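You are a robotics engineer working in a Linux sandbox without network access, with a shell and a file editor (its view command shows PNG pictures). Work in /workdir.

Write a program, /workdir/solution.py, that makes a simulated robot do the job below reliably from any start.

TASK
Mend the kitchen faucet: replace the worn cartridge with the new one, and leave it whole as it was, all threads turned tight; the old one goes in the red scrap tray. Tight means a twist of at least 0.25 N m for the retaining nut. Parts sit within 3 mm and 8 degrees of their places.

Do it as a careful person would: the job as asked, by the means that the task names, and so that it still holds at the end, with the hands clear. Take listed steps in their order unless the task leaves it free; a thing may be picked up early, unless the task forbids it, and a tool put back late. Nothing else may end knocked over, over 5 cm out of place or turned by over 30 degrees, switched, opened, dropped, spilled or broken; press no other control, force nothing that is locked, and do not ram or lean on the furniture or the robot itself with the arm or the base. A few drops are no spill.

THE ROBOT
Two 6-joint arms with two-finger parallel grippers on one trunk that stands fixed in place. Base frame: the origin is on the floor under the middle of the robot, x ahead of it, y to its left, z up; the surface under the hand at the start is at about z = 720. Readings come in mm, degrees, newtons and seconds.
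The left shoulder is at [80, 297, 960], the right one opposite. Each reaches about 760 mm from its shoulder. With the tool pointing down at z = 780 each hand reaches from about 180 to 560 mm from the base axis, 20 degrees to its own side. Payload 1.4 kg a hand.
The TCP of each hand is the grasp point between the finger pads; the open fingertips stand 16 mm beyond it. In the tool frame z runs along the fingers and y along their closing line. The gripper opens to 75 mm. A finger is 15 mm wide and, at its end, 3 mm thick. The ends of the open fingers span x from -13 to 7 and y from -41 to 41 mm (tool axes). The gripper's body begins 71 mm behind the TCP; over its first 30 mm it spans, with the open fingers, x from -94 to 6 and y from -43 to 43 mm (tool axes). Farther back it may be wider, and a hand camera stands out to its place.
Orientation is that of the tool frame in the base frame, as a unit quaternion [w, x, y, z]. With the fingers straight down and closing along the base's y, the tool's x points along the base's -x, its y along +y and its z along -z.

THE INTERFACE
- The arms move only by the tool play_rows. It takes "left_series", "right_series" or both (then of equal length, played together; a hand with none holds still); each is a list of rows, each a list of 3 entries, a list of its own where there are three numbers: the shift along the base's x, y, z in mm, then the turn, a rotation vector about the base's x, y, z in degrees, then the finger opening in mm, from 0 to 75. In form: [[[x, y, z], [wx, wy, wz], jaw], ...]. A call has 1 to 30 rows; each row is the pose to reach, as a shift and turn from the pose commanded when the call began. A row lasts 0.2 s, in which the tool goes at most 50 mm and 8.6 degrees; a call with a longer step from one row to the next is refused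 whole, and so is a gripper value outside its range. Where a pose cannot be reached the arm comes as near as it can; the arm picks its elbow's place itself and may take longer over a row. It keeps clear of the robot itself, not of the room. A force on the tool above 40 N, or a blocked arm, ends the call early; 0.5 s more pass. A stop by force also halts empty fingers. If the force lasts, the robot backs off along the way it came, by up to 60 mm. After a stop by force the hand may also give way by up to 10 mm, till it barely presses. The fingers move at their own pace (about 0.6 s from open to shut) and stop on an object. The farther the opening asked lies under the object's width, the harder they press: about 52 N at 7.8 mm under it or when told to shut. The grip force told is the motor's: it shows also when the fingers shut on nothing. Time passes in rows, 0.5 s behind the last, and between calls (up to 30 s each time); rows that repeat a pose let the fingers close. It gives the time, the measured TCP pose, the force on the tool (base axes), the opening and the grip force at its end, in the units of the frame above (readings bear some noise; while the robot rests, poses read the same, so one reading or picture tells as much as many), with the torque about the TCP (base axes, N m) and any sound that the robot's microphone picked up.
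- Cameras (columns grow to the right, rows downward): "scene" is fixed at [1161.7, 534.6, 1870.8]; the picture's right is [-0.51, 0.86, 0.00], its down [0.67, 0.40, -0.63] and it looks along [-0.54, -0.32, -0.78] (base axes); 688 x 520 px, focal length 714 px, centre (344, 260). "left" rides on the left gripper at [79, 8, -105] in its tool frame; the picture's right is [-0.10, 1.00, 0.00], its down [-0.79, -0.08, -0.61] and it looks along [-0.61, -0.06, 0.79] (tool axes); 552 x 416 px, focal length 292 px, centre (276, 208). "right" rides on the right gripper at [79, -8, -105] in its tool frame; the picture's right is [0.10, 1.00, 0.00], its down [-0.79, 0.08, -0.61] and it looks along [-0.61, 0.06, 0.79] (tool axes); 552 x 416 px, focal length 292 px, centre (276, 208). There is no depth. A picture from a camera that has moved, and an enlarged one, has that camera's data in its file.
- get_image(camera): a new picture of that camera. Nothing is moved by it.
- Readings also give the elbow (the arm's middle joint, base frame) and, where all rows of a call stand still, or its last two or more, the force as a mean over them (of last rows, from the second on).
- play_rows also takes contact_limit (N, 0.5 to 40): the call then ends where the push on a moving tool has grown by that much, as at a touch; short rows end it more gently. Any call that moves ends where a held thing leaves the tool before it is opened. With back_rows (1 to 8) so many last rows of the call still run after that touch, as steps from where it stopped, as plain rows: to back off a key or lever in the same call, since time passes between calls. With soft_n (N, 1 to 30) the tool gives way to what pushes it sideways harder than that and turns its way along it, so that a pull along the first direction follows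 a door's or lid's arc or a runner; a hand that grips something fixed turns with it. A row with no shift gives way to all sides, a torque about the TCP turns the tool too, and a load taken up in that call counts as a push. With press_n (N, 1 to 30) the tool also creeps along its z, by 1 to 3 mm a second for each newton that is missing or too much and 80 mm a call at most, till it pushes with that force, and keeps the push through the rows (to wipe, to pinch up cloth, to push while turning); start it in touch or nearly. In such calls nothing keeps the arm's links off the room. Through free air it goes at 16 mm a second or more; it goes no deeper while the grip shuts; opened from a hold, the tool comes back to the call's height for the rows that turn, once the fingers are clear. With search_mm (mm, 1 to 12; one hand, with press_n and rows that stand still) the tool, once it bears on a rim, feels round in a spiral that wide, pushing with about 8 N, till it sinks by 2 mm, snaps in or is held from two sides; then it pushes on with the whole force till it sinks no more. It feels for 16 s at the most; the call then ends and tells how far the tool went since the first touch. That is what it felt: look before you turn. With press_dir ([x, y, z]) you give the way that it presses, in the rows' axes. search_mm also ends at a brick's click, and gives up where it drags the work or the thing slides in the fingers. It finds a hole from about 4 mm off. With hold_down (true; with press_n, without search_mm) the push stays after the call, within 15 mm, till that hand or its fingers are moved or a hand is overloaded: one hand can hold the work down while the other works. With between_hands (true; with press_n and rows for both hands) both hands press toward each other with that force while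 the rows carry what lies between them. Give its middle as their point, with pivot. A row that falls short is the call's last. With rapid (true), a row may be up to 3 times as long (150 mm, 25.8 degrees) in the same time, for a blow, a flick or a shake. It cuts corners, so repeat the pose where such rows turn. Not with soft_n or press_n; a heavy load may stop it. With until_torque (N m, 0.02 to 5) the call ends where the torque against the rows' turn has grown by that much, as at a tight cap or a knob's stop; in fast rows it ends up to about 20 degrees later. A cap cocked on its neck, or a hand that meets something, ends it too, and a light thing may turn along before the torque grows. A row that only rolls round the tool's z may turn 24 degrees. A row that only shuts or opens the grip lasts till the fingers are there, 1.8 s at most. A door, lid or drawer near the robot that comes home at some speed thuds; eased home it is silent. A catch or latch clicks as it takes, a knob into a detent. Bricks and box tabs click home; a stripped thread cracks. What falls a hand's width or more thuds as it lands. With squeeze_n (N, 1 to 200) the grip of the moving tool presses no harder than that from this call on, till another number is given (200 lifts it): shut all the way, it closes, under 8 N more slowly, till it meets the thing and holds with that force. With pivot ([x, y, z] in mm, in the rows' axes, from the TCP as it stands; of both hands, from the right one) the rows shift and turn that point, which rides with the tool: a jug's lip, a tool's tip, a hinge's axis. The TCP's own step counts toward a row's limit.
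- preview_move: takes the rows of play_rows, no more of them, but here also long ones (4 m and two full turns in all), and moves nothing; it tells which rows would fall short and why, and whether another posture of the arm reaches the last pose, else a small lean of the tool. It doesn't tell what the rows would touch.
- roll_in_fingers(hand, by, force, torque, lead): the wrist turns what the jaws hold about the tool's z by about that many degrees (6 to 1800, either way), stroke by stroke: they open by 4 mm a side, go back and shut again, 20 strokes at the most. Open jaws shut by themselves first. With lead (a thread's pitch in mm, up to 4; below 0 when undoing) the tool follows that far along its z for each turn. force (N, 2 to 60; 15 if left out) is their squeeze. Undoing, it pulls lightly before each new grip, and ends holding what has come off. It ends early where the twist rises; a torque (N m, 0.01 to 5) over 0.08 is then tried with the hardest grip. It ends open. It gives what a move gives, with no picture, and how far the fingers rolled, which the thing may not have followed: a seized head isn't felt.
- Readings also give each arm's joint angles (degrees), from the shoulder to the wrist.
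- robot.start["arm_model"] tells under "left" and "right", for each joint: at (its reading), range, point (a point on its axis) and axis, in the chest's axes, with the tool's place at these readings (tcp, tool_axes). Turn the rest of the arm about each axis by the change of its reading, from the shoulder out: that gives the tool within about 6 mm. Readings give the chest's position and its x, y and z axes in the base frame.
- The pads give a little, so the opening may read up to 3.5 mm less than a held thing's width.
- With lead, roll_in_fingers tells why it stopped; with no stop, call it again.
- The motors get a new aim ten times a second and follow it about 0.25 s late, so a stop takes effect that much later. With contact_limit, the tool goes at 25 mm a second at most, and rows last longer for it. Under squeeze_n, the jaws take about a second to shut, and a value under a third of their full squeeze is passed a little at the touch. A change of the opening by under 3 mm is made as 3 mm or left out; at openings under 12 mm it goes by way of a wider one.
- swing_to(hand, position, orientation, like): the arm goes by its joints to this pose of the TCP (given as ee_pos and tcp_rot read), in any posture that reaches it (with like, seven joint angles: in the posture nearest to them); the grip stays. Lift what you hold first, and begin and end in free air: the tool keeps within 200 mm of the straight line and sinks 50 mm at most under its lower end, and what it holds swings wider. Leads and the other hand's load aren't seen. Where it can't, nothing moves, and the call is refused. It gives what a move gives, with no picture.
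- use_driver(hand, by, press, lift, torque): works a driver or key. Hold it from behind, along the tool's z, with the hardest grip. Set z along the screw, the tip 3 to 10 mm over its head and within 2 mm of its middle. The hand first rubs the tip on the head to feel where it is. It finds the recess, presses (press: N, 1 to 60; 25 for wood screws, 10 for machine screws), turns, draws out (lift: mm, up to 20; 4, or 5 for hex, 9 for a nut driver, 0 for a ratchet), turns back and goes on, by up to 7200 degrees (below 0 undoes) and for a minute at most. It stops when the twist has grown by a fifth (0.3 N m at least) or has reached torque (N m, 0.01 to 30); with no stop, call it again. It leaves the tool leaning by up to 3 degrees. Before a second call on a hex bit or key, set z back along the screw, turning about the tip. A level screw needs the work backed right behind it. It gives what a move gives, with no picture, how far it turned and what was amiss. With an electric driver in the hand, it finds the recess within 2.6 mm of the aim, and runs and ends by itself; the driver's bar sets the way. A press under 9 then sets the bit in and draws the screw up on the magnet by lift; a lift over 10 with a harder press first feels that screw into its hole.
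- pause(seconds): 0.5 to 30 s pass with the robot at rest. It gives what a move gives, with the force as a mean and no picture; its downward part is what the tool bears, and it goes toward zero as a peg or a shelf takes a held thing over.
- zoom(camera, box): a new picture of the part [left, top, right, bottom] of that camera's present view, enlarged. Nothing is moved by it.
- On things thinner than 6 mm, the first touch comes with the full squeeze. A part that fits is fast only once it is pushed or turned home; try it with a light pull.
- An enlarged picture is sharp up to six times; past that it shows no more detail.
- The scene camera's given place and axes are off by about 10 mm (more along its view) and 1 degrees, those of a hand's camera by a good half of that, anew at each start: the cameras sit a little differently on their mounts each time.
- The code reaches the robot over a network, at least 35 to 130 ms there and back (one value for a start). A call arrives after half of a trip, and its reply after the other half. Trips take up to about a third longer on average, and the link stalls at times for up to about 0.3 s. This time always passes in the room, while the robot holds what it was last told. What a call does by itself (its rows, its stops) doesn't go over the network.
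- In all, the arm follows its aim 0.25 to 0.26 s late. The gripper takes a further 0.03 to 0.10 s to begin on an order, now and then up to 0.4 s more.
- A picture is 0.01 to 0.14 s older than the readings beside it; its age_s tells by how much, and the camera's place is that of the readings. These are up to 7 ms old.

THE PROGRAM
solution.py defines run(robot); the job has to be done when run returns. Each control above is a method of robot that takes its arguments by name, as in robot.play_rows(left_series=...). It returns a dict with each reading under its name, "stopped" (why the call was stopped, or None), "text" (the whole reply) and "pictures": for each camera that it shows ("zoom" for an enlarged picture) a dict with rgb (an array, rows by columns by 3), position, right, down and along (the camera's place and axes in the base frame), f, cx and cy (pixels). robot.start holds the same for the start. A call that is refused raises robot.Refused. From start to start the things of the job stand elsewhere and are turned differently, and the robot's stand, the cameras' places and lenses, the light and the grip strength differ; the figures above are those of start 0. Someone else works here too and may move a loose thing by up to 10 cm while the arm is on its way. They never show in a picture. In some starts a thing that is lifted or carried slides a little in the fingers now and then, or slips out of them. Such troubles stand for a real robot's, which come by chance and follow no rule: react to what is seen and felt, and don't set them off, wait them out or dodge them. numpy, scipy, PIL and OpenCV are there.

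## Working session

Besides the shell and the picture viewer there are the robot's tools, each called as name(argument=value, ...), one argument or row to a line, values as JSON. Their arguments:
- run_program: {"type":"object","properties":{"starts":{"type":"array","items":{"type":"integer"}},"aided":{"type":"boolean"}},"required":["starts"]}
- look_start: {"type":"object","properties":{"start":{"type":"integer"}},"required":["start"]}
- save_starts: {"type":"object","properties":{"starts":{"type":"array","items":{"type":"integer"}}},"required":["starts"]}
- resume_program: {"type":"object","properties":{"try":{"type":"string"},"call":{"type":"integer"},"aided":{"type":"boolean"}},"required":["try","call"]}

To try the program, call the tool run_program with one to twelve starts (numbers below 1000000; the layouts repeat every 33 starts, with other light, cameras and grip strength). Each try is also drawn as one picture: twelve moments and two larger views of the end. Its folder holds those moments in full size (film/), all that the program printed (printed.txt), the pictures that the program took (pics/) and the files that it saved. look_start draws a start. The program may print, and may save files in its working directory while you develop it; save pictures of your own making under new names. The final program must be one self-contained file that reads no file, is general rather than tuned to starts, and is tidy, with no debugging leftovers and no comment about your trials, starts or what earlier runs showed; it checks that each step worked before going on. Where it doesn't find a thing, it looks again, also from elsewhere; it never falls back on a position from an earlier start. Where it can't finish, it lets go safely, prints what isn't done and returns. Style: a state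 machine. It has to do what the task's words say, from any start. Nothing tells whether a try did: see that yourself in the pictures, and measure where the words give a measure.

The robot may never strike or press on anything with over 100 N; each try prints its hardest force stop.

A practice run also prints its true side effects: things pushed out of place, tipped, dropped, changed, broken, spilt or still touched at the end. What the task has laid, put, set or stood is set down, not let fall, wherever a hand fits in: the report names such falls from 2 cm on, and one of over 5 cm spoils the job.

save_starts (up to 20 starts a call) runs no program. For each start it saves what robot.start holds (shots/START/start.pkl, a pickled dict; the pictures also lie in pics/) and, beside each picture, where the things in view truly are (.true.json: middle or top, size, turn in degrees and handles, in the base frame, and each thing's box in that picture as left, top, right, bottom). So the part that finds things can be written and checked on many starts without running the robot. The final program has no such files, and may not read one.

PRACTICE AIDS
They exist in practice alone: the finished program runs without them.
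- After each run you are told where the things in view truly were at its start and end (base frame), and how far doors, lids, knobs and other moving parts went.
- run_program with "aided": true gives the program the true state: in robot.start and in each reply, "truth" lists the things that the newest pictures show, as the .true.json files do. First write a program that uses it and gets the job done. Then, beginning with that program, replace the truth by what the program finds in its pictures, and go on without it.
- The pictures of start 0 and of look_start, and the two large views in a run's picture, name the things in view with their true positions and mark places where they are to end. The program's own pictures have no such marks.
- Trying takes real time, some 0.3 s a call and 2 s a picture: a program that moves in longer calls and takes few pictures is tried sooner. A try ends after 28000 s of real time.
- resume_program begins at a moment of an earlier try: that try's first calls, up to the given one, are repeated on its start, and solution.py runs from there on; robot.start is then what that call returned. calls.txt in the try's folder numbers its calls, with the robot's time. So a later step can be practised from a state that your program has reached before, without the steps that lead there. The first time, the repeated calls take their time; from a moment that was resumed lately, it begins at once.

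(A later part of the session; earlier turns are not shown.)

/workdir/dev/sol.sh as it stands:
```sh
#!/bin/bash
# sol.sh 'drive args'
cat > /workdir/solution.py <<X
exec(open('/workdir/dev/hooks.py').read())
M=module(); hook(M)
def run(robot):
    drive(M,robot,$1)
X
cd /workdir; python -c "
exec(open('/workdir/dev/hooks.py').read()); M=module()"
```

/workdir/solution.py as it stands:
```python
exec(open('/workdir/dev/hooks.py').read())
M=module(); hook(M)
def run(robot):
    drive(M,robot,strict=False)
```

```bash
cd /workdir; cat src/g_scene.py
```

```text
# ---------------------------------------------------------------- keeping track of things

Fit = namedtuple("Fit", "score frame")
score_of = attrgetter("score")


class Scene:
    """Knows where everything is, from the hand's pictures."""

    LOOKOUTS = np.array([[-100, 120, 0], [110, 120, 0], [120, -130, 0], [-110, -140, 0]], float)
    YAWS = (0, -20, 20, -40), (-60, 50, -40, 30)
    GRID = level_grid([0, 0, 0], 320, 4)

    def __init__(self, arm):
        self.arm, self.model = arm, arm.model
        self.parts = [make_lever(), make_dome(), make_ring("limit ring", is_red, 18.8, 106), make_nut(),
                      make_ring("nylon ring", is_pale, 19.47, 94), make_cartridge("worn cartridge", is_olive),
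                      make_cartridge("new cartridge", is_blue), make_tray()]
        self.lever, self.dome, _, self.nut, _, self.worn, self.new, self.tray = self.parts
        self.new.lost = self.tray.lost = True
        self.held, self.grasp = None, np.eye(4)
        self.bare = self.table = np.zeros(self.GRID.shape[:2], bool)
        self.leaflet = np.zeros((0, 4))

    def others(self, *left_out):
        return [part for part in self.parts if not part.lost and part not in left_out]

    def solids(self, *left_out):
        """What may hide things, as shapes with their poses."""
        return [(BODY, np.eye(4))] + [(part.shape, part.frame) for part in self.others(*left_out)
                                      if part.on_faucet or part is self.held]

    def obstacles(self, part, column=True):
        balls = [other.balls_at(other.frame) for other in self.others(part) if column or not other.on_faucet]
        return np.concatenate([FIXTURE, COLUMN if column else COLUMN[:0], self.leaflet, *balls])

    def in_tray(self, points, margin=0):
        return (abs(apply(inv(self.tray.frame), points)[..., :2]) < TRAY + margin).all(-1) & (not self.tray.lost)

    @property
    def held_frame(self):
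        return self.arm.tool @ inv(self.grasp)

    # ---- handling

    def travel(self, goal):
        """Takes the hand, and what it holds, over everything to the goal."""
        balls = hand_balls(self.arm.gap if self.held else self.arm.opening)
        if self.held:
            balls = np.r_[balls, np.pad(apply(inv(self.grasp), self.held.shape.points), ((0, 0), (0, 1)))]
        ends = np.array([self.arm.tool, goal])
        balls = placed(ends, balls)
        lowest = (balls[..., 2] - balls[..., 3] - ends[:, None, 2, 3]).min()
        self.arm.travel(goal, (168 if self.lever.on_faucet and not self.held else 154) - lowest)

    def grip(self, part, width):
        """Shuts the fingers on a part, and tells by their gap whether they have it."""
        self.grasp = inv(part.frame) @ self.arm.tool
        self.arm.grip(0)
        if -4.5 < self.arm.gap - width < 2.5:
            self.held, self.arm.holding = part, max(width - 7, width / 3)
        return self.held is part

    def let_go(self):
        self.held.frame, self.held = self.held_frame, None
        self.arm.holding = False
        self.arm.play([shifted(self.arm.command, UP * (tool_reading(self.arm.reply) - self.arm.command)[2, 3])])
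        self.arm.grip(opening_for(self.arm.gap + 1))

    def back_off(self):
        """Takes the open hand back from whatever lies between its fingers."""
        if self.arm.tool[2, 3] < 160:
            with suppress(Trouble):
                self.arm.move(stand_off(self.arm.aim), step=15)

    def check_free(self, frame):
        """Looks whether the table is still bare where the held part is to stand."""
        view = self.arm.look()
        balls = self.held.balls_at(frame)
        under = (norm(self.GRID[..., None, :2] - balls[:, :2], axis=-1) < balls[:, 3] + 6).any(-1)
        hiding = np.r_[self.held.balls_at(self.held_frame) + [0, 0, 0, 14], self.obstacles(self.held) + [0, 0, 0, 4]]
        plain = view.shows(self.GRID) & ~behind(view, self.GRID, hiding) & (unit(view.eye - self.GRID)[..., 2] > 0.45)
        taken = under & plain & ~bare_table(view, self.GRID, 2)
        if taken.sum() > 12:
            self.bare &= ~taken
            raise Trouble(f"something is in the place meant for the {self.held.name}")

    # ---- the faucet

    def find_faucet(self):
        """Looks for the board's holes, and moves the origin there. Returns the sighting."""
        for x, y, yaw, pitch in ((400, 140, -10, 4), (400, 140, -50, 10), (350, 0, -30, 10), (380, 300, 0, 10),
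                                 (450, 140, -10, 25), (300, 140, -20, -5)):
            self.arm.travel(hand_pose([x - self.model.fitted[0], y - self.model.fitted[1], 250], yaw, pitch), 250)
            view = self.arm.look()
            holes, pixels = find_board_holes(view, view.on_plane(view.centre - [0, 70], BOARD_TOP), 200)
            if len(holes) >= 2:
                self.model.fitted[:2] += (view.on_plane(pixels, BOARD_TOP) - holes).mean(0)[:2]
                self.model.guess[:2] = self.model.fitted[:2]
                return view, holes, pixels
        raise Trouble("the faucet is nowhere to be seen")

    def calibrate(self):
        """Looks at the faucet from many sides, to learn where hand and camera truly are."""
        sightings = [self.find_faucet()]
        self.model.fit(sightings)
        views = [sightings[0][0]]
        for _ in range(7):
            poses = self.model.viewpoints(50 * UP, (240, 280, 330), range(-100, 101, 20), range(-15, 40, 10))
            apart = self.model.solve(poses)[0][:, None] - [view.joints for view in views]
            self.travel(poses[norm(apart * [1.5, 1, 1, 1.5, 1, 0.6], axis=2).min(1).argmax()])
            tips = apply(self.arm.tool, [[0, -40, 5], [0, 40, 5]])
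            views.append(self.arm.look(np.r_[BOARD_HOLES, [120 * UP], tips], 12 + 25 / len(sightings)))
            holes, pixels = find_board_holes(views[-1], np.zeros(3), 45)
            if len(holes) >= 2:
                sightings.append((views[-1], holes, pixels))
                self.model.fit(sightings)
        tips = find_fingertips(views, self.model)
        self.model.fit(sightings, tips)
        marks, sightings = np.r_[BOARD_HOLES, [100 * UP]], []
        for view in views[1:]:
            frame, score = self.faucet_in(view, 5)
            if score > 0.5:
                sightings.append((view, marks, view.pixels(apply(frame, marks))))
        if len(sightings) < 4 or not tips:
            raise Trouble("the faucet could not be measured")
        self.model.fit(sightings, tips)

    def faucet_in(self, view, reach, unsure=None):
        """Where the faucet, with the parts that are surely on it, stands in a view."""
        self.model.local = np.eye(4)
        view.place(self.model)
        if self.held:
            self.held.frame = view.tool @ inv(self.grasp)
        loose = [part for part in self.others() if part in (self.held, self.lever, unsure)]
        faucet = Group(self.solids(*loose))
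        hiding = [(part.shape, part.frame) for part in loose]
        frame = search(view, faucet, [np.eye(4)], reach, 1, hiding)
        return track(view, faucet, frame, [reach / 2] * 3 + [reach / 10] * 3, hiding)

    # ---- measuring parts

    def look_at(self, part):
        """An enlarged picture of a part. Near the faucet, all places are set right by it."""
        frame = self.held_frame if part is self.held else part.frame
        points = apply(frame, part.shape.points[::5])
        if norm(frame[:2, 3]) > 15:
            return self.arm.look(points, 22)
        for _ in range(2):
            view = self.arm.look(np.r_[points, BOARD_HOLES[2:], 28 * along(np.arange(0, 360, 45)) + 70 * UP], 8)
            faucet, score = self.faucet_in(view, 4, part)
            if score > 0.35:
                self.model.local = inv(faucet)
                view.place(self.model)
                break
            self.arm.rest()
        return view

    def match(self, view, part, guesses, reach, rise, spread, axes=np.eye(3)):
        """The pose near one of the guesses that suits the picture best, and its score.

        A picture tells little of depth, so a part in its close fit is moved along the line of sight to the axis.
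        """
        others = self.solids(part)
        frame = search(view, part.shape, guesses, reach, rise, others)
        frame, score = track(view, part.shape, frame, spread, others, axes)
        shown, expected = (len(visible_edges(view, part.shape, at, others)[0]) for at in (frame, guesses[0]))
        if norm(frame[:2, 3]) < 4 and frame[2, 3] < part.entry - 2:
            ray = unit(frame[:3, 3] - view.eye)
            frame = shifted(frame, -ray * (ray[:2] @ frame[:2, 3]) / (ray[:2] @ ray[:2] + 0.1))
        return Fit(score * min(1.0, 1.5 * shown / max(expected, 90)), frame)

    def key_sign(self, view, frame):
        """Above 0 if the picture shows the new cartridge's key where its pose puts it; 0 if that is hidden."""
        points = apply(frame, KEY)
        sights = apply(inv(frame), points[:, None] + unit(view.eye - points)[:, None] * np.arange(1, 70, 1.5)[:, None])
        radii, heights = norm(sights[..., :2], axis=-1), sights[..., 2]
        seen = view.shows(points) & ~(radii < np.interp(heights, [34, 35, 55, 56, 80, 81], [17.9, 12.5, 12.5, 8, 8, 0])).any(1)
        if seen.sum() < 3:
            return 0.0
        ray = unit(points.mean(0) - view.eye)
        side = unit(np.cross(ray, UP))
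        outward = along(np.arange(0, 360, 10))[:, :2] @ [side, np.cross(side, ray)]
        around = points[(points @ outward.T).argmax(0)] + 3 * outward
        key, around = (np.log(view.colours(at, view.smooth) + 12) for at in (points[seen], around))
        contrast = np.percentile(norm(key[:, None] - around, axis=2), 10, axis=1) * (key[:, 0] > key[:, 2] - 0.45)
        return min(np.median(contrast) - 0.33, 0.5) * min(1.0, 2 * seen.mean())

    def cartridge_turn(self, view, part, fit):
        """Sets a cartridge's turn about its axis by its square stem, and by all that was seen of its key."""
        steep = unit(view.eye - apply(fit.frame, 80 * UP))[2] > 0.35
        if steep or abs(fit.frame[2, 2]) < 0.5:
            guesses = [fit.frame @ upright([0, 0, 0], twist) for twist in sorted(range(-45, 45, 3), key=abs)]
            again = self.match(view, part, guesses, 0.7, 1, [1, 1, 1, 0.7, 0.7, 2], fit.frame[:3, :3])
            fit = again if again.score > fit.score + 0.01 else fit
        if part is not self.new or part.on_faucet:
            return fit
        frames = [fit.frame @ upright([0, 0, 0], yaw) for yaw in range(0, 360, 90)]
        votes = part.key_votes + [self.key_sign(view, frame) for frame in frames]
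        part.key_votes = np.roll(votes, -votes.argmax())
        return Fit(fit.score, frames[votes.argmax()])

    def see_held(self):
        """Measures how the held part lies in the fingers. Returns whether it could be made out."""
        part = self.held
        view = self.look_at(part)
        part.frame = frame = view.tool @ inv(self.grasp)
        axes = turn([0, 0, hand_angles(view.tool)[0]])
        spread = np.array([1.5, 0.7, 1.5, 0.7, 2.5, 2.5 if part.period else 0.01])
        best = self.match(view, part, [frame], 2.5, 1, spread, axes)
        if best.score < 0.6:
            pivot = view.tool @ pose(PAD)
            guesses = [pivot @ pose(rotation=turn([0, tip, 0])) @ inv(pivot) @ frame
                       for tip in sorted(range(-28, 29, 4), key=abs)]
            guess = self.match(view, part, guesses, 12, 1, spread * [3, 3, 3, 3, 3, 1], axes).frame
            slid = self.match(view, part, [guess], 1, 1, spread, axes)
            best = slid if slid.score > best.score + 0.05 else best
        if best.score > 0.4:
            part.frame, self.grasp = best.frame, inv(best.frame) @ view.tool
        return best.score > 0.4

    def see(self, part, least=0.5):
        """Measures the pose of a part that lies about where it was last seen. Returns whether it is there."""
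        view = self.look_at(part)
        directed = part.period or abs(part.frame[2, 2]) < 0.97
        twists = sorted(range(-12, 13, 3), key=abs) if directed and not ("cartridge" in part.name and not part.fallen) else [0]
        guesses = [part.turned(part.frame, twist * UP) for twist in twists]
        twist = 2 if directed else 0.01
        if part.on_faucet:
            rises = np.r_[0, -2, 2, 4.5, part.seat[2, 3] - part.frame[2, 3], part.entry - part.frame[2, 3]]
            guesses = [shifted(guess, UP * rise) for guess in guesses for rise in rises]
            best = self.match(view, part, guesses, 2.5, 0, [0.7, 0.7, 1.5, 2, 2, twist])
        else:
            best = self.match(view, part, guesses, 12, 0.15, [2, 2, 1.5, 0.7, 0.7, twist])
        if best.score > least - 0.1 and "cartridge" in part.name:
            best = self.cartridge_turn(view, part, best)
        if best.score > least:
            part.frame = best.frame
        return best.score > least

    # ---- searching

    def overlook(self, target, yaws=YAWS[0]):
        """A whole picture of the table round the target, or of as near a place as can be looked at."""
        self.model.local = np.eye(4)
        for share in (1, 0.8, 0.6, 0.3, 0):
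            poses = self.model.viewpoints(target * [share, share, 1], (330, 300, 380, 440), yaws, (0, 10, -10, 20, 30, 40))
            if len(poses):
                self.travel(poses[0])
                return self.arm.look()
        raise Trouble("the table cannot be looked at")

    def survey(self):
        """Maps the bare table and the leaflet, and finds the tray and the new cartridge."""
        views = [self.overlook(target) for target in self.LOOKOUTS]
        self.bare = np.any([bare_table(view, self.GRID) for view in views], 0)
        self.table = outline_filled(self.bare)
        pale = np.any([is_pale(view.colours(self.GRID)) & view.shows(self.GRID) for view in views], 0)
        paper = (ndimage.uniform_filter(pale * 1.0, 9) > 0.4) & ~self.bare & (norm(self.GRID, axis=2) > 120)
        depth = 4 * ndimage.distance_transform_edt(ndimage.binary_opening(paper, np.ones((9, 9))))[::3, ::3]
        self.leaflet = np.c_[self.GRID[::3, ::3][depth > 0, :2], np.minimum(2.75 * depth[depth > 0], 265) - 25,
                             np.full((depth > 0).sum(), 6)]
        for part in (self.tray, self.new):
            patches = [patch for view in views for patch in self.patches(view, part, by_colour=True)]
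            if patches:
                part.frame = pose(max(patches, key=lambda patch: patch[0])[1])
            part.lost = True
            self.find(part, by_colour=True)

    def patches(self, view, part, by_colour):
        """Sizes and places of what has the part's colour, or else does not belong where it lies."""
        colours = view.colours(self.GRID)
        odd = part.colour(colours)
        if not by_colour:
            sights = [self.GRID + (view.eye - self.GRID) * height / view.eye[2] for height in (0, BOARD_TOP, 35)]
            board = np.any([(abs(sight[..., :2]) < BOARD + 6).all(-1) for sight in sights[:2]], 0)
            tray = np.any([self.in_tray(sight, 6) for sight in sights], 0) & (part is not self.tray)
            odd = np.where(board, odd | ~is_wood(colours) & (abs(sights[1][..., :2]) < BOARD - 6).all(-1),
                           np.where(tray, ~is_red(colours) & self.in_tray(sights[2], -8),
                                    ndimage.binary_closing(self.bare, iterations=6)
                                    & (odd | self.bare & ~bare_table(view, self.GRID, 2))))
            known = [other.balls_at(other.frame) + [0, 0, 5, 9] for other in self.others(part, self.tray)]
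            column = [[0, 0, height, 32] for height in range(20, 81, 12)]
            odd &= ~behind(view, self.GRID, np.concatenate([SPOUT + [0, 0, 0, 5], column, *known]))
            odd &= norm(sights[1][..., :2], axis=-1) > 42
        odd = ndimage.binary_closing(odd & view.shows(self.GRID), iterations=2)
        labels, count = ndimage.label(ndimage.binary_opening(odd, np.ones((2, 2))))
        cells = [labels == label for label in range(1, count + 1)]
        return [(cell.sum(), view.on_plane(view.pixels(self.GRID[cell].mean(0)), 15))
                for cell in cells if cell.sum() > 10 and self.table[cell].mean() > 0.3]

    def identify(self, part, place):
        """The pose, of all in which the part could lie at a place, that suits an enlarged picture best."""
        view = self.arm.look(place, norm(part.shape.points - part.middle, axis=1).max() + 30)
        levels = [0] + [BOARD_TOP] * (abs(place[:2]) < BOARD + 15).all().item()
        levels += [TRAY_FLOOR] * (part is not self.tray and self.in_tray(place).item())
        fits = []
        for (up, _), level in product(part.rests, levels):
            rest = shifted(part.resting(up), level * UP)
            middle = apply(rest, part.middle)
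            at = view.on_plane(view.pixels(place), middle[2])
            period = 360 if abs(up[2]) < 0.999 else 90 if "cartridge" in part.name else part.period
            guesses = [upright(at, yaw) @ shifted(rest, -middle) for yaw in range(0, max(period, 1), 6)]
            spread = [3, 3, 1.5, 1, 1, 3 if period else 0.01]
            fit = self.match(view, part, guesses, 28, 0, spread)
            fit = self.match(view, part, [part.turned(fit.frame, twist * UP) for twist in (0, -3, 3)], 3, 0.15, spread)
            if fit.score < 0.7 and part is not self.tray:
                guesses = [part.turned(fit.frame, lean * along(angle)) for lean in (7, 14, 22) for angle in range(0, 360, 30)]
                leaning = self.match(view, part, guesses, 7, 0.5, np.add(spread, [0, 0, 3, 4, 4, 0]))
                fit = max(fit, Fit(leaning.score - 0.06, leaning.frame), key=score_of)
            fits.append(fit)
        return max(fits, key=score_of)

    def find(self, part, by_colour=False):
        """Looks for a part: from where the hand is, from above its last place, and then all round."""
        if not part.lost and self.see(part):
            return
        last = part.frame[:3, 3] * [1, 1, 0]
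        targets = [last, *sorted(self.LOOKOUTS, key=lambda target: norm(target - last))]
        for yaws, least in zip(self.YAWS, (0.58, 0.5)):
            tried = []
            for target in targets:
                view = self.overlook(target, yaws)
                if target is last and not part.lost and self.see(part, least):
                    return
                patches = sorted(self.patches(view, part, by_colour),
                                 key=lambda patch: (norm(patch[1] - last) + 80) / np.sqrt(min(patch[0], 150)))
                for _, place in patches[:3]:
                    if all(norm(place - other) > 25 for other in tried):
                        tried.append(place)
                        if self.spotted(part, place, yaws, least):
                            return
                if target is last and part.entry and not by_colour and self.on_the_faucet(part, yaws, least + 0.04):
                    return
        raise Trouble(f"the {part.name} is nowhere to be seen")

    def spotted(self, part, place, yaws, least):
        """Takes a close look at a place. Returns whether the part lies there."""
        view = self.overlook(place, yaws)
        places = [patch[1] for patch in self.patches(view, part, part is self.tray) if norm(patch[1] - place) < 35]
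        fit = self.identify(part, min(places, key=lambda near: norm(near - place), default=place))
        if fit.score > least:
            part.frame, part.lost, part.key_votes = fit.frame, False, np.zeros(4)
        return fit.score > least and self.see(part, least - 0.08)

    def on_the_faucet(self, part, yaws, least):
        """Takes a close look at the faucet. Returns whether the part is on it."""
        before = part.frame, part.lost
        part.frame, part.lost = upright(part.seat[:3, 3], 90 if part.keyed else heading(part.frame[:3, 0])), False
        self.overlook(80 * UP, yaws)
        if self.see(part, least):
            return True
        part.frame, part.lost = before
        return False
```

```bash
cd /workdir; cat src/h_plan.py src/i_job.py
```

```text
# ---------------------------------------------------------------- choosing grasps and places

class Planner:
    """Chooses among hand poses by their effort: a sum of what makes each one awkward."""

    REGRASP = 14.0
    STEEPEST_FOR_MOUNTING = 34.0

    def __init__(self, scene):
        self.scene, self.model = scene, scene.model

    def effort(self, tools, part, on_faucet, opening=None):
        """The effort of each tool pose; infinite where it is out of reach or too near to something."""
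        shape, tools = tools.shape[:-2], tools.reshape(-1, 4, 4)
        hand = hand_balls(opening or opening_for(part.width))
        balls = placed(tools, hand)
        heights = balls[..., 2] - balls[..., 3]
        swept = np.concatenate([balls, placed(stand_off(tools), hand)], 1)
        room = np.min([heights[:, -5:].min(1) - 4, (swept[..., 0] - swept[..., 3]).min(1) - self.model.front,
                       clearance(swept, self.scene.obstacles(part, not on_faucet))], 0)
        possible = (room > 1) & (heights.min(1) > -1) & (tools[:, 2, 2] < -0.3)
        ease = np.zeros(len(tools))
        if possible.any():
            lifted = shifted(tools[possible], UP * (65 if on_faucet else 10))
            ease[possible] = np.minimum(self.model.ease(tools[possible]), self.model.ease(lifted) + 4)
        yaw, pitch, roll = hand_angles(tools).T
        aside = wrapped(yaw - heading((tools[:, :3, 3] - self.model.shoulder).T))
        effort = ((np.maximum(25 - ease, 0) / 6) ** 2 + (np.maximum(18 - room, 0) / 4) ** 2
                  + (aside / 45) ** 2 + ((pitch - 14) / 12) ** 2 + (roll / 20) ** 2
                  + on_faucet * 2 * np.maximum(pitch - self.STEEPEST_FOR_MOUNTING, 0))
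        return np.where(ease > 4, effort, np.inf).reshape(shape)

    def grasp(self, part, goal=None):
        """The best way to take a part, with the pose where it is to go in mind, and the width that it grips."""
        if part.fallen:
            grasps, widths, effort = self.grasps_when_fallen(part)
        else:
            grasps, effort = part.grasps, self.effort(part.frame @ part.grasps, part, part.on_faucet)
            widths = np.full(effort.shape, part.width)
            if goal is not None:
                later = self.effort(goal @ part.grasps, part, goal is part.seat)
                later = later if part.keyed and goal is part.seat else later.min(0)
                effort = effort + np.minimum(later, later.min() + self.REGRASP)
        if not np.isfinite(effort.min(initial=np.inf)):
            raise Trouble(f"the hand cannot get at the {part.name}")
        best = np.unravel_index(effort.argmin(), effort.shape)
        return grasps[best], widths[best]

    def grasps_when_fallen(self, part):
        """Grasps with their widths and efforts. The best are those that bring the part nearest to upright."""
        level = [handle for handle in part.handles if abs(part.frame[2, :3] @ handle[1]) < 0.1]
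        level = level or [min(part.handles, key=lambda handle: abs(part.frame[2, :3] @ handle[1]))]
        floor, found = max(part.lowest(part.frame), 0), []
        for point, line, width in level:
            square = hand_pose([0, 0, 0], heading(part.frame[:3, :3] @ line) - 90, 0)
            square = square @ pose(rotation=turn([np.degrees(np.arcsin(-part.frame[2, :3] @ line)), 0, 0]))
            tools = np.array([pose(apply(part.frame, point)) @ square @ pose(rotation=turn([0, -pitch, 0])) @ pose(-PAD)
                              for pitch in range(-40, 61, 4)])
            tools[:, 2, 3] = np.maximum(tools[:, 2, 3], floor + 3 - tools[:, 2, :3] @ FINGERTIP)
            grasps, effort = inv(part.frame) @ tools, self.effort(tools, part, False, opening_for(width))
            if norm(point - part.balls[0, :3]) > part.balls[0, 3] + 10:
                effort[clearance(placed(tools, hand_balls(width)), part.balls_at(part.frame)[:1]) < 0] = np.inf
            found.append((grasps, np.full(len(tools), width), effort + self.landing(part, grasps, width)[1]))
        return map(np.concatenate, zip(*found))

    def landing(self, part, grasps, width):
        """For each grasp, how the part best meets the table: its direction that is then up, and the effort.

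        That is as near to upright, or else to another of its rests, as the hand's room over the table allows.
        """
        easy = grasps[:, :3, :3] @ hand_pose([0, 0, 0], 0, 14)[2, :3]
        balls = placed(grasps, hand_balls(width + 4) + np.outer([0] * 16 + [6] * 5, [0, 0, 0, 1]))
        options = []
        for rest, leeway in part.rests:
            rests = unit(easy * [1, 1, 0] + 1e-6) if abs(rest[0]) > 0.9 else rest + 0 * easy
            toward = unit(np.cross(np.cross(rests, easy), rests) + 1e-9)
            for off in range(0, leeway + 1, 4):
                ups = np.cos(np.radians(off)) * rests + np.sin(np.radians(off)) * toward
                heights = (balls[..., :3] @ ups[..., None])[..., 0] - balls[..., 3]
                possible = ((heights.min(1) > (ups @ part.shape.points.T).min(1) - 0.5)
                            & ((grasps[:, :3, 2] * ups).sum(1) < -0.32))
                strain = np.degrees(np.arccos(np.clip((ups * easy).sum(1), -1, 1)))
                effort = 60 * (1 - rest[2]) + off + 10 * (off / max(leeway, 1)) ** 2 + (strain / 14) ** 2
                options.append((ups, np.where(possible, effort, np.inf)))
        ups, efforts = map(np.array, zip(*options))
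        return ups[efforts.argmin(0), np.arange(len(grasps))], efforts.min(0)

    def turned(self, goal):
        """The goal of the held part, turned to suit the hand; None if it is better taken anew."""
        part = self.scene.held
        yaws = [0] if part.keyed and goal is part.seat else range(0, 360, 10)
        frames = np.array([goal @ upright([0, 0, 0], yaw) for yaw in yaws])
        effort = self.effort(frames @ self.scene.grasp, part, goal is part.seat)
        least = self.effort(goal @ part.grasps, part, goal is part.seat).min()
        return frames[effort.argmin()] if effort.min() < least + self.REGRASP + 6 else None

    def parking(self):
        """The best pose for the held part on the bare table."""
        scene, part, width = self.scene, self.scene.held, self.scene.arm.gap
        rest = part.resting(self.landing(part, scene.grasp[None], width)[0][0])
        free = 4 * ndimage.distance_transform_edt(scene.bare)
        spots = scene.GRID[::4, ::4][free[::4, ::4] > part.balls[0, 3] + 12]
        yaws = np.tile(np.arange(-180, 180, 20), len(spots))
        frames = np.array([upright([0, 0, 0], 90 + yaw) @ rest for yaw in yaws[:18]] * len(spots))
        frames[:, :3, 3] += np.repeat(spots, 18, 0)
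        balls = placed(frames, part.balls)
        cells = np.clip(np.round((balls[..., :2] - scene.GRID[0, 0, :2]) / 4).astype(int), 0, len(free) - 1)
        margin = (free[cells[..., 0], cells[..., 1]] - balls[..., 3]).min(1)
        room = clearance(balls * [1, 1, 0, 1], scene.obstacles(part) * [1, 1, 0, 1] + [0, 0, 1, 0])
        if rest[2, :3] @ part.rests[0][0] > 0.99:
            wanted, effort = 30, np.minimum(room, 120) / 60 + part.keyed * (yaws / 25) ** 2
        else:
            homeward = unit(self.model.shoulder[:2] - frames[:, :2, 3])
            wanted, effort = 55, 6 * (1 - (frames[:, :2, 2] * homeward).sum(1)) * (part.name != "lever")
        effort = effort + (np.maximum(wanted - margin, 0) / 7) ** 2 + (np.maximum(wanted - room, 0) / 6) ** 2
        possible = (margin > 12) & (room > 12)
        effort[possible] += self.effort(frames[possible] @ scene.grasp, part, False, width + 4 + 16 * (wanted == 30))
        effort[~possible] = np.inf
        if not np.isfinite(effort.min(initial=np.inf)):
            raise Trouble(f"there is no place to put the {part.name}")
        return frames[effort.argmin()]

    def sweep(self, nut):
        """Poses on the nut, from flat to flat and counter-clockwise, that make up the best stroke."""
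        bearing = heading(-self.model.shoulder)
        first = 30 * round((bearing - 90 - heading(nut.frame[:3, 0])) / 30) + heading(nut.frame[:3, 0])
        tools = np.array([upright([0, 0, nut.seat[2, 3] + 3], first + yaw) @ nut.grasps[0] for yaw in range(0, 181, 30)])
        effort = self.effort(tools, nut, True)
        strokes = [(effort[start:start + steps + 1, pitch].max() + 20 / steps, start, steps, pitch)
                   for steps in (1, 2, 3, 4) for start in range(7 - steps) for pitch in range(tools.shape[1])]
        least, start, steps, pitch = min(strokes)
        if not np.isfinite(least):
            raise Trouble("the hand cannot turn the nut")
        return tools[start:start + steps + 1, pitch]


# ---------------------------------------------------------------- the job

class State(Enum):
    (PARK_RIGHT_ARM, CALIBRATE, SURVEY, NEXT_STEP, TAKE, UNSCREW, LIFT, PUT_ASIDE, SCRAP, MOUNT, PUSH_HOME,
     SNAP_ON, SCREW_ON, TIGHTEN, RELEASE, CHECK, RECOVER, FINISH, GIVE_UP, END) = range(20)


class Job:
    """The state machine. Each state has a method of its name, which returns the next state."""

    TRIES = 9
    TIGHT = 0.45
    TASKS = {State.PUT_ASIDE: "take the {} off", State.SCRAP: "put the {} in the scrap tray",
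             State.MOUNT: "mount the {}"}

    def __init__(self, robot):
        self.robot = robot
        self.arm = Arm(robot)
        self.scene = scene = Scene(self.arm)
        self.planner = Planner(scene)
        covers = scene.parts[:5]
        self.steps = ([(part, State.PUT_ASIDE) for part in covers] + [(scene.worn, State.SCRAP)]
                      + [(part, State.MOUNT) for part in [scene.new] + covers[::-1]])
        self.state, self.part, self.purpose, self.goal = State.PARK_RIGHT_ARM, None, None, None
        self.failed, self.troubles, self.takes = None, [], 0
        self.take_anew = self.fast = False

    def run(self):
        while self.state is not State.END:
            self.advance()

    def advance(self):
        try:
            self.state = getattr(self, self.state.name.lower())()
        except (Trouble, ValueError, self.robot.Refused) as trouble:
            self.troubles.append(trouble)
            if self.scene.held:
                self.scene.held.frame = self.scene.held_frame
                if isinstance(trouble, Slipped):
                    self.scene.held.lost, self.scene.held = True, None
            if self.state is not State.RECOVER:
                self.failed = self.state
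            self.state = State.RECOVER if len(self.troubles) <= self.TRIES else State.GIVE_UP

    # ---- getting ready

    def park_right_arm(self):
        here = tool_reading(self.arm.reply, "right")
        rows = as_rows(here, between(here, hand_pose([240, -400, 1020], -35, 15), 35, 7), WIDE_OPEN)
        self.arm.reply = self.robot.play_rows(right_series=rows)
        if self.arm.reply["right_ee_pos"][1] > -330:
            raise Trouble("the right arm does not get out of the way")
        return State.CALIBRATE

    def calibrate(self):
        self.scene.calibrate()
        return State.SURVEY

    def survey(self):
        self.scene.survey()
        return State.NEXT_STEP

    def next_step(self):
        self.troubles, self.takes = [], 0
        if not self.steps:
            return State.FINISH
        self.part, self.purpose = self.steps[0]
        if self.purpose is State.SCRAP:
            self.scene.overlook(self.scene.tray.frame[:3, 3])
            self.scene.find(self.scene.tray, by_colour=True)
        return State.TAKE

    # ---- picking up

    def take(self):
        arm, scene, part = self.arm, self.scene, self.part
        self.takes, self.fast, self.take_anew = self.takes + 1, False, part.fallen
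        if self.takes > self.TRIES:
            raise Trouble(f"the {part.name} does not stay where it belongs")
        goal = {State.MOUNT: part.seat, State.SCRAP: scene.tray.frame}.get(self.purpose)
        grasp, width = self.planner.grasp(part, goal)
        arm.opening, tool = opening_for(width), part.frame @ grasp
        scene.travel(stand_off(tool))
        for near in (False, True):
            before = part.frame
            if not scene.see(part):
                raise Trouble(f"the {part.name} is not where it was")
            change = turn_vector(part.frame[:3, :3] @ before[:3, :3].T)
            if part.fallen:
                tool = part.turned(pose((part.frame - before)[:3] @ [*part.middle * UP, 1]) @ before, change * UP) @ grasp
            elif norm(change) < 20:
                tool = part.frame @ grasp
            else:
                arm.move(stand_off(tool))
                return State.TAKE
            if not near and not arm.move(stand_off(tool), tool @ pose(-3 * UP), step=10, contact_limit=12):
                raise Trouble(f"the fingers met something on their way to the {part.name}")
            grasp = inv(part.frame) @ tool
        for rise in (0, 1.5, 3):
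            arm.settle(shifted(tool, rise * UP), 1.2, tries=4)
            if scene.grip(part, width):
                return State.UNSCREW if part is scene.nut and part.on_faucet else State.LIFT
            if arm.gap < width:
                break
            arm.grip(opening_for(width))
        raise Trouble(f"the fingers have not got the {part.name}")

    def unscrew(self):
        arm = self.arm
        sweep = self.planner.sweep(self.part)
        for _ in range(60 // (len(sweep) - 1)):
            self.regrip(sweep[0])
            arm.move(*sweep[1:], twist=7.9)
            level = arm.tool[2, 3]
            arm.nudge(7 * UP, step=2)
            if arm.tool[2, 3] > level + 3.2:
                return State.LIFT
        raise Trouble("the nut does not come off")

    def regrip(self, tool):
        """Lets go of the nut, goes round it to a new pose and takes it again."""
        arm, scene, nut = self.arm, self.scene, self.part
        scene.let_go()
        arm.move(tool)
        arm.settle(tool, 2.0, tries=2)
        nut.frame = upright(nut.seat[:3, 3] + 3 * UP, hand_angles(arm.tool)[0])
        if not scene.grip(nut, nut.width):
            raise Trouble("the fingers have not got the nut")

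    def lift(self):
        arm, scene, part = self.arm, self.scene, self.part
        rise = (part.clear if part.on_faucet else 30) - part.lowest(arm.aim @ inv(scene.grasp))
        if rise > 0 and not arm.nudge(rise * UP, step=4 if part.on_faucet else 8):
            raise Trouble(f"the {part.name} does not come off")
        scene.see_held()
        return State.PUT_ASIDE if self.take_anew else self.purpose

    # ---- putting down

    def set_down(self, goal):
        arm, scene = self.arm, self.scene
        scene.see_held()
        arm.move(shifted(goal, 12 * UP) @ scene.grasp, step=8, contact_limit=12)
        arm.press([goal @ scene.grasp] * 12, 2)
        if (arm.tool - goal @ scene.grasp)[2, 3] > 10:
            raise Trouble(f"something is under the {scene.held.name}")
        return State.RELEASE

    def put_aside(self):
        goal = self.planner.parking()
        self.scene.travel(shifted(goal, 45 * UP) @ self.scene.grasp)
        self.scene.check_free(goal)
        return self.set_down(goal)

    def scrap(self):
        scene, tray = self.scene, self.scene.tray
        goal = self.planner.turned(pose([*tray.frame[:2, 3], TRAY_FLOOR]))
        if goal is None:
            return State.PUT_ASIDE
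        scene.travel(shifted(goal, 55 * UP) @ scene.grasp)
        if not scene.see(tray):
            scene.find(tray, by_colour=True)
            raise Trouble("the scrap tray is not where it was")
        goal[:2, 3] = tray.frame[:2, 3]
        self.arm.move(shifted(goal, 50 * UP) @ scene.grasp)
        self.fast = True
        return self.set_down(goal)

    # ---- mounting

    def mount(self):
        """Starts the part in its close fit: aslant, so that it finds the middle by itself."""
        arm, scene, part = self.arm, self.scene, self.part
        self.goal, arm.snapped = self.planner.turned(part.seat), False
        if self.goal is None:
            return State.PUT_ASIDE
        scene.travel(self.tool_at(part.clear))
        if not scene.see_held():
            raise Trouble(f"the {part.name} cannot be made out in the fingers")
        arm.settle(self.tool_at(part.clear - 3), 1.5)
        way = along(hand_angles(arm.tool)[0]) * (-1 if part is scene.new else 1)
        for _ in range(5):
            arm.move(self.tool_at(part.entry + 5, -2.5 * way, 6), step=5, contact_limit=8)
            scene.see_held()
            arm.settle(self.tool_at(part.entry + 5, -2.5 * way, 6), 1.5, tries=2)
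            slides = np.interp(range(30), [5, 12, 20, 23], [-2.5, 2.5, 2.5, 0])
            slants = np.interp(range(30), [12, 20], [6, 0])
            arm.press([self.tool_at(part.entry, slide * way, slant) for slide, slant in zip(slides, slants)], 3)
            scene.see_held()
            if part.frame[2, 3] < part.entry - 2.5:
                return State.PUSH_HOME
            arm.move(self.tool_at(part.entry + 9))
        raise Trouble(f"the {part.name} does not go on")

    def tool_at(self, height, aside=0.0, slant=0.0, twist=0.0):
        """The tool's pose when the held part is so high over the faucet, and so far off."""
        lean = turn(slant * along(hand_angles(self.goal @ self.scene.grasp)[0] - 90))
        return pose(aside + height * UP, lean @ turn(twist * UP) @ self.goal[:3, :3]) @ self.scene.grasp

    def push_home(self):
        """Works the part down with a wiggle, wider and firmer each time."""
        arm, scene, part = self.arm, self.scene, self.part
        home = part.seat[2, 3] + (6 if part is scene.nut else 0)
        for force, twist in ((3, 4), (3, 8), (4, 12), (6, 6), (9, 6), (12, 4), (None, None)):
            if part.frame[2, 3] < home + 1.6:
                self.fast = part not in (scene.nut, scene.dome)
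                return {scene.nut: State.SCREW_ON, scene.dome: State.SNAP_ON}.get(part, State.RELEASE)
            if force:
                sizes = np.interp(range(30), [2, 8, 20, 25], [0, 1, 1, 0])
                twists = (twist if part is scene.new else 4) * np.sin(np.arange(30) / 3)
                arm.press([self.tool_at(part.frame[2, 3], 1.8 * size * along(40.0 * row), 0, size * twists[row])
                           for row, size in enumerate(sizes)], force)
                scene.see_held()
        part.key_votes[0] -= 0.5
        raise Trouble(f"the {part.name} does not go home")

    def snap_on(self):
        for force in (8, 14, 20, 26, 30):
            if not self.arm.snapped:
                self.arm.press([self.tool_at(self.part.seat[2, 3])] * 12, force)
        if not self.arm.snapped:
            raise Trouble("the dome does not snap home")
        self.fast = True
        return State.RELEASE

    def screw_on(self):
        sweep = self.planner.sweep(self.part)[::-1]
        for _ in range(60 // (len(sweep) - 1)):
            self.regrip(sweep[0])
            if not self.arm.move(*shifted(sweep[1:], -2.5 * UP), twist=4.4, until_torque=0.25):
                return State.TIGHTEN
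        raise Trouble("the nut does not come down")

    def tighten(self):
        """Twists the nut in small steps, till the hand at rest bears well over the twist that is asked."""
        arm = self.arm
        self.part.frame = self.scene.held_frame
        self.regrip(self.planner.sweep(self.part)[-1])
        slack, start = np.clip(arm.twist, 0, 0.1), arm.aim
        for angle in np.arange(2, 30, 2):
            arm.follow([pose(rotation=turn(-angle * UP)) @ start] * 5)
            if arm.twist - slack > self.TIGHT:
                self.fast = True
                return State.RELEASE
        raise Trouble("the nut is not yet tight")

    # ---- ending a step

    def release(self):
        scene, part = self.scene, self.part
        scene.let_go()
        part.lost = not part.on_faucet and part.frame[2, :3] @ part.rests[0][0] < 0.99
        scene.back_off()
        return State.CHECK

    def check(self):
        """Looks where the part is, and whether that ends the step."""
        scene, part = self.scene, self.part
        scene.find(part)
        if self.purpose is State.MOUNT:
            done = self.fast and part.seated
        elif self.purpose is State.SCRAP:
            done = (self.fast or self.troubles[2:]) and scene.in_tray(apply(part.frame, part.middle), -15)
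        else:
            done = not part.fallen and part.lowest(part.frame) < 10 and not scene.in_tray(part.frame[:3, 3])
        if not done:
            return State.TAKE
        self.steps.pop(0)
        return State.NEXT_STEP

    def recover(self):
        """Chooses where to take the work up again after a trouble."""
        if self.failed in (State.PARK_RIGHT_ARM, State.CALIBRATE, State.SURVEY, State.NEXT_STEP, State.FINISH):
            return self.failed
        if not self.scene.held:
            self.arm.grip(max(self.arm.opening, opening_for(self.part.width)))
            self.scene.back_off()
            return State.CHECK
        if self.failed is State.TIGHTEN:
            return State.SCREW_ON
        if self.failed in (State.UNSCREW, State.SCREW_ON, State.RELEASE):
            return State.RELEASE
        self.take_anew |= self.failed in (State.MOUNT, State.PUSH_HOME, State.SNAP_ON)
        return State.LIFT

    # ---- ending the job

    def finish(self):
        self.scene.overlook(60 * UP)
        print("The faucet is mended, and the worn cartridge is in the scrap tray.")
        return State.END

    def give_up(self):
        """Sets down what is held, takes the hand away and tells what is left."""
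        arm, scene = self.arm, self.scene
        with suppress(Trouble, ValueError, self.robot.Refused):
            if scene.held and not (scene.held.on_faucet and scene.held.frame[2, 3] < scene.held.entry):
                self.put_aside()
        with suppress(Trouble, ValueError, self.robot.Refused):
            if scene.held:
                arm.nudge(-UP * max(scene.held_frame[2, 3], 0), step=5, contact_limit=6)
        with suppress(Trouble, ValueError, self.robot.Refused):
            arm.grip(opening_for(arm.gap))
            arm.nudge(UP * max(230 - arm.tool[2, 3], 0))
        print(f"Stopped, because {self.troubles[-1]}. Not done:")
        for part, purpose in self.steps:
            print("-", self.TASKS[purpose].format(part.name))
        return State.END


def run(robot):
    Job(robot).run()
```

```bash
cd /workdir; dev/sol.sh "strict=False"; rm -rf tmp/src_031; cp -r src tmp/src_031; ls runs | tail -20
```

```text
024_start0
025_start0
025_start11
026_start1
026_start11
026_start13
026_start3
027_start0
027_start11
027_start13
027_start14
027_start16
027_start17
027_start18
027_start2
027_start3
027_start4
027_start5
027_start6
030_start11
```

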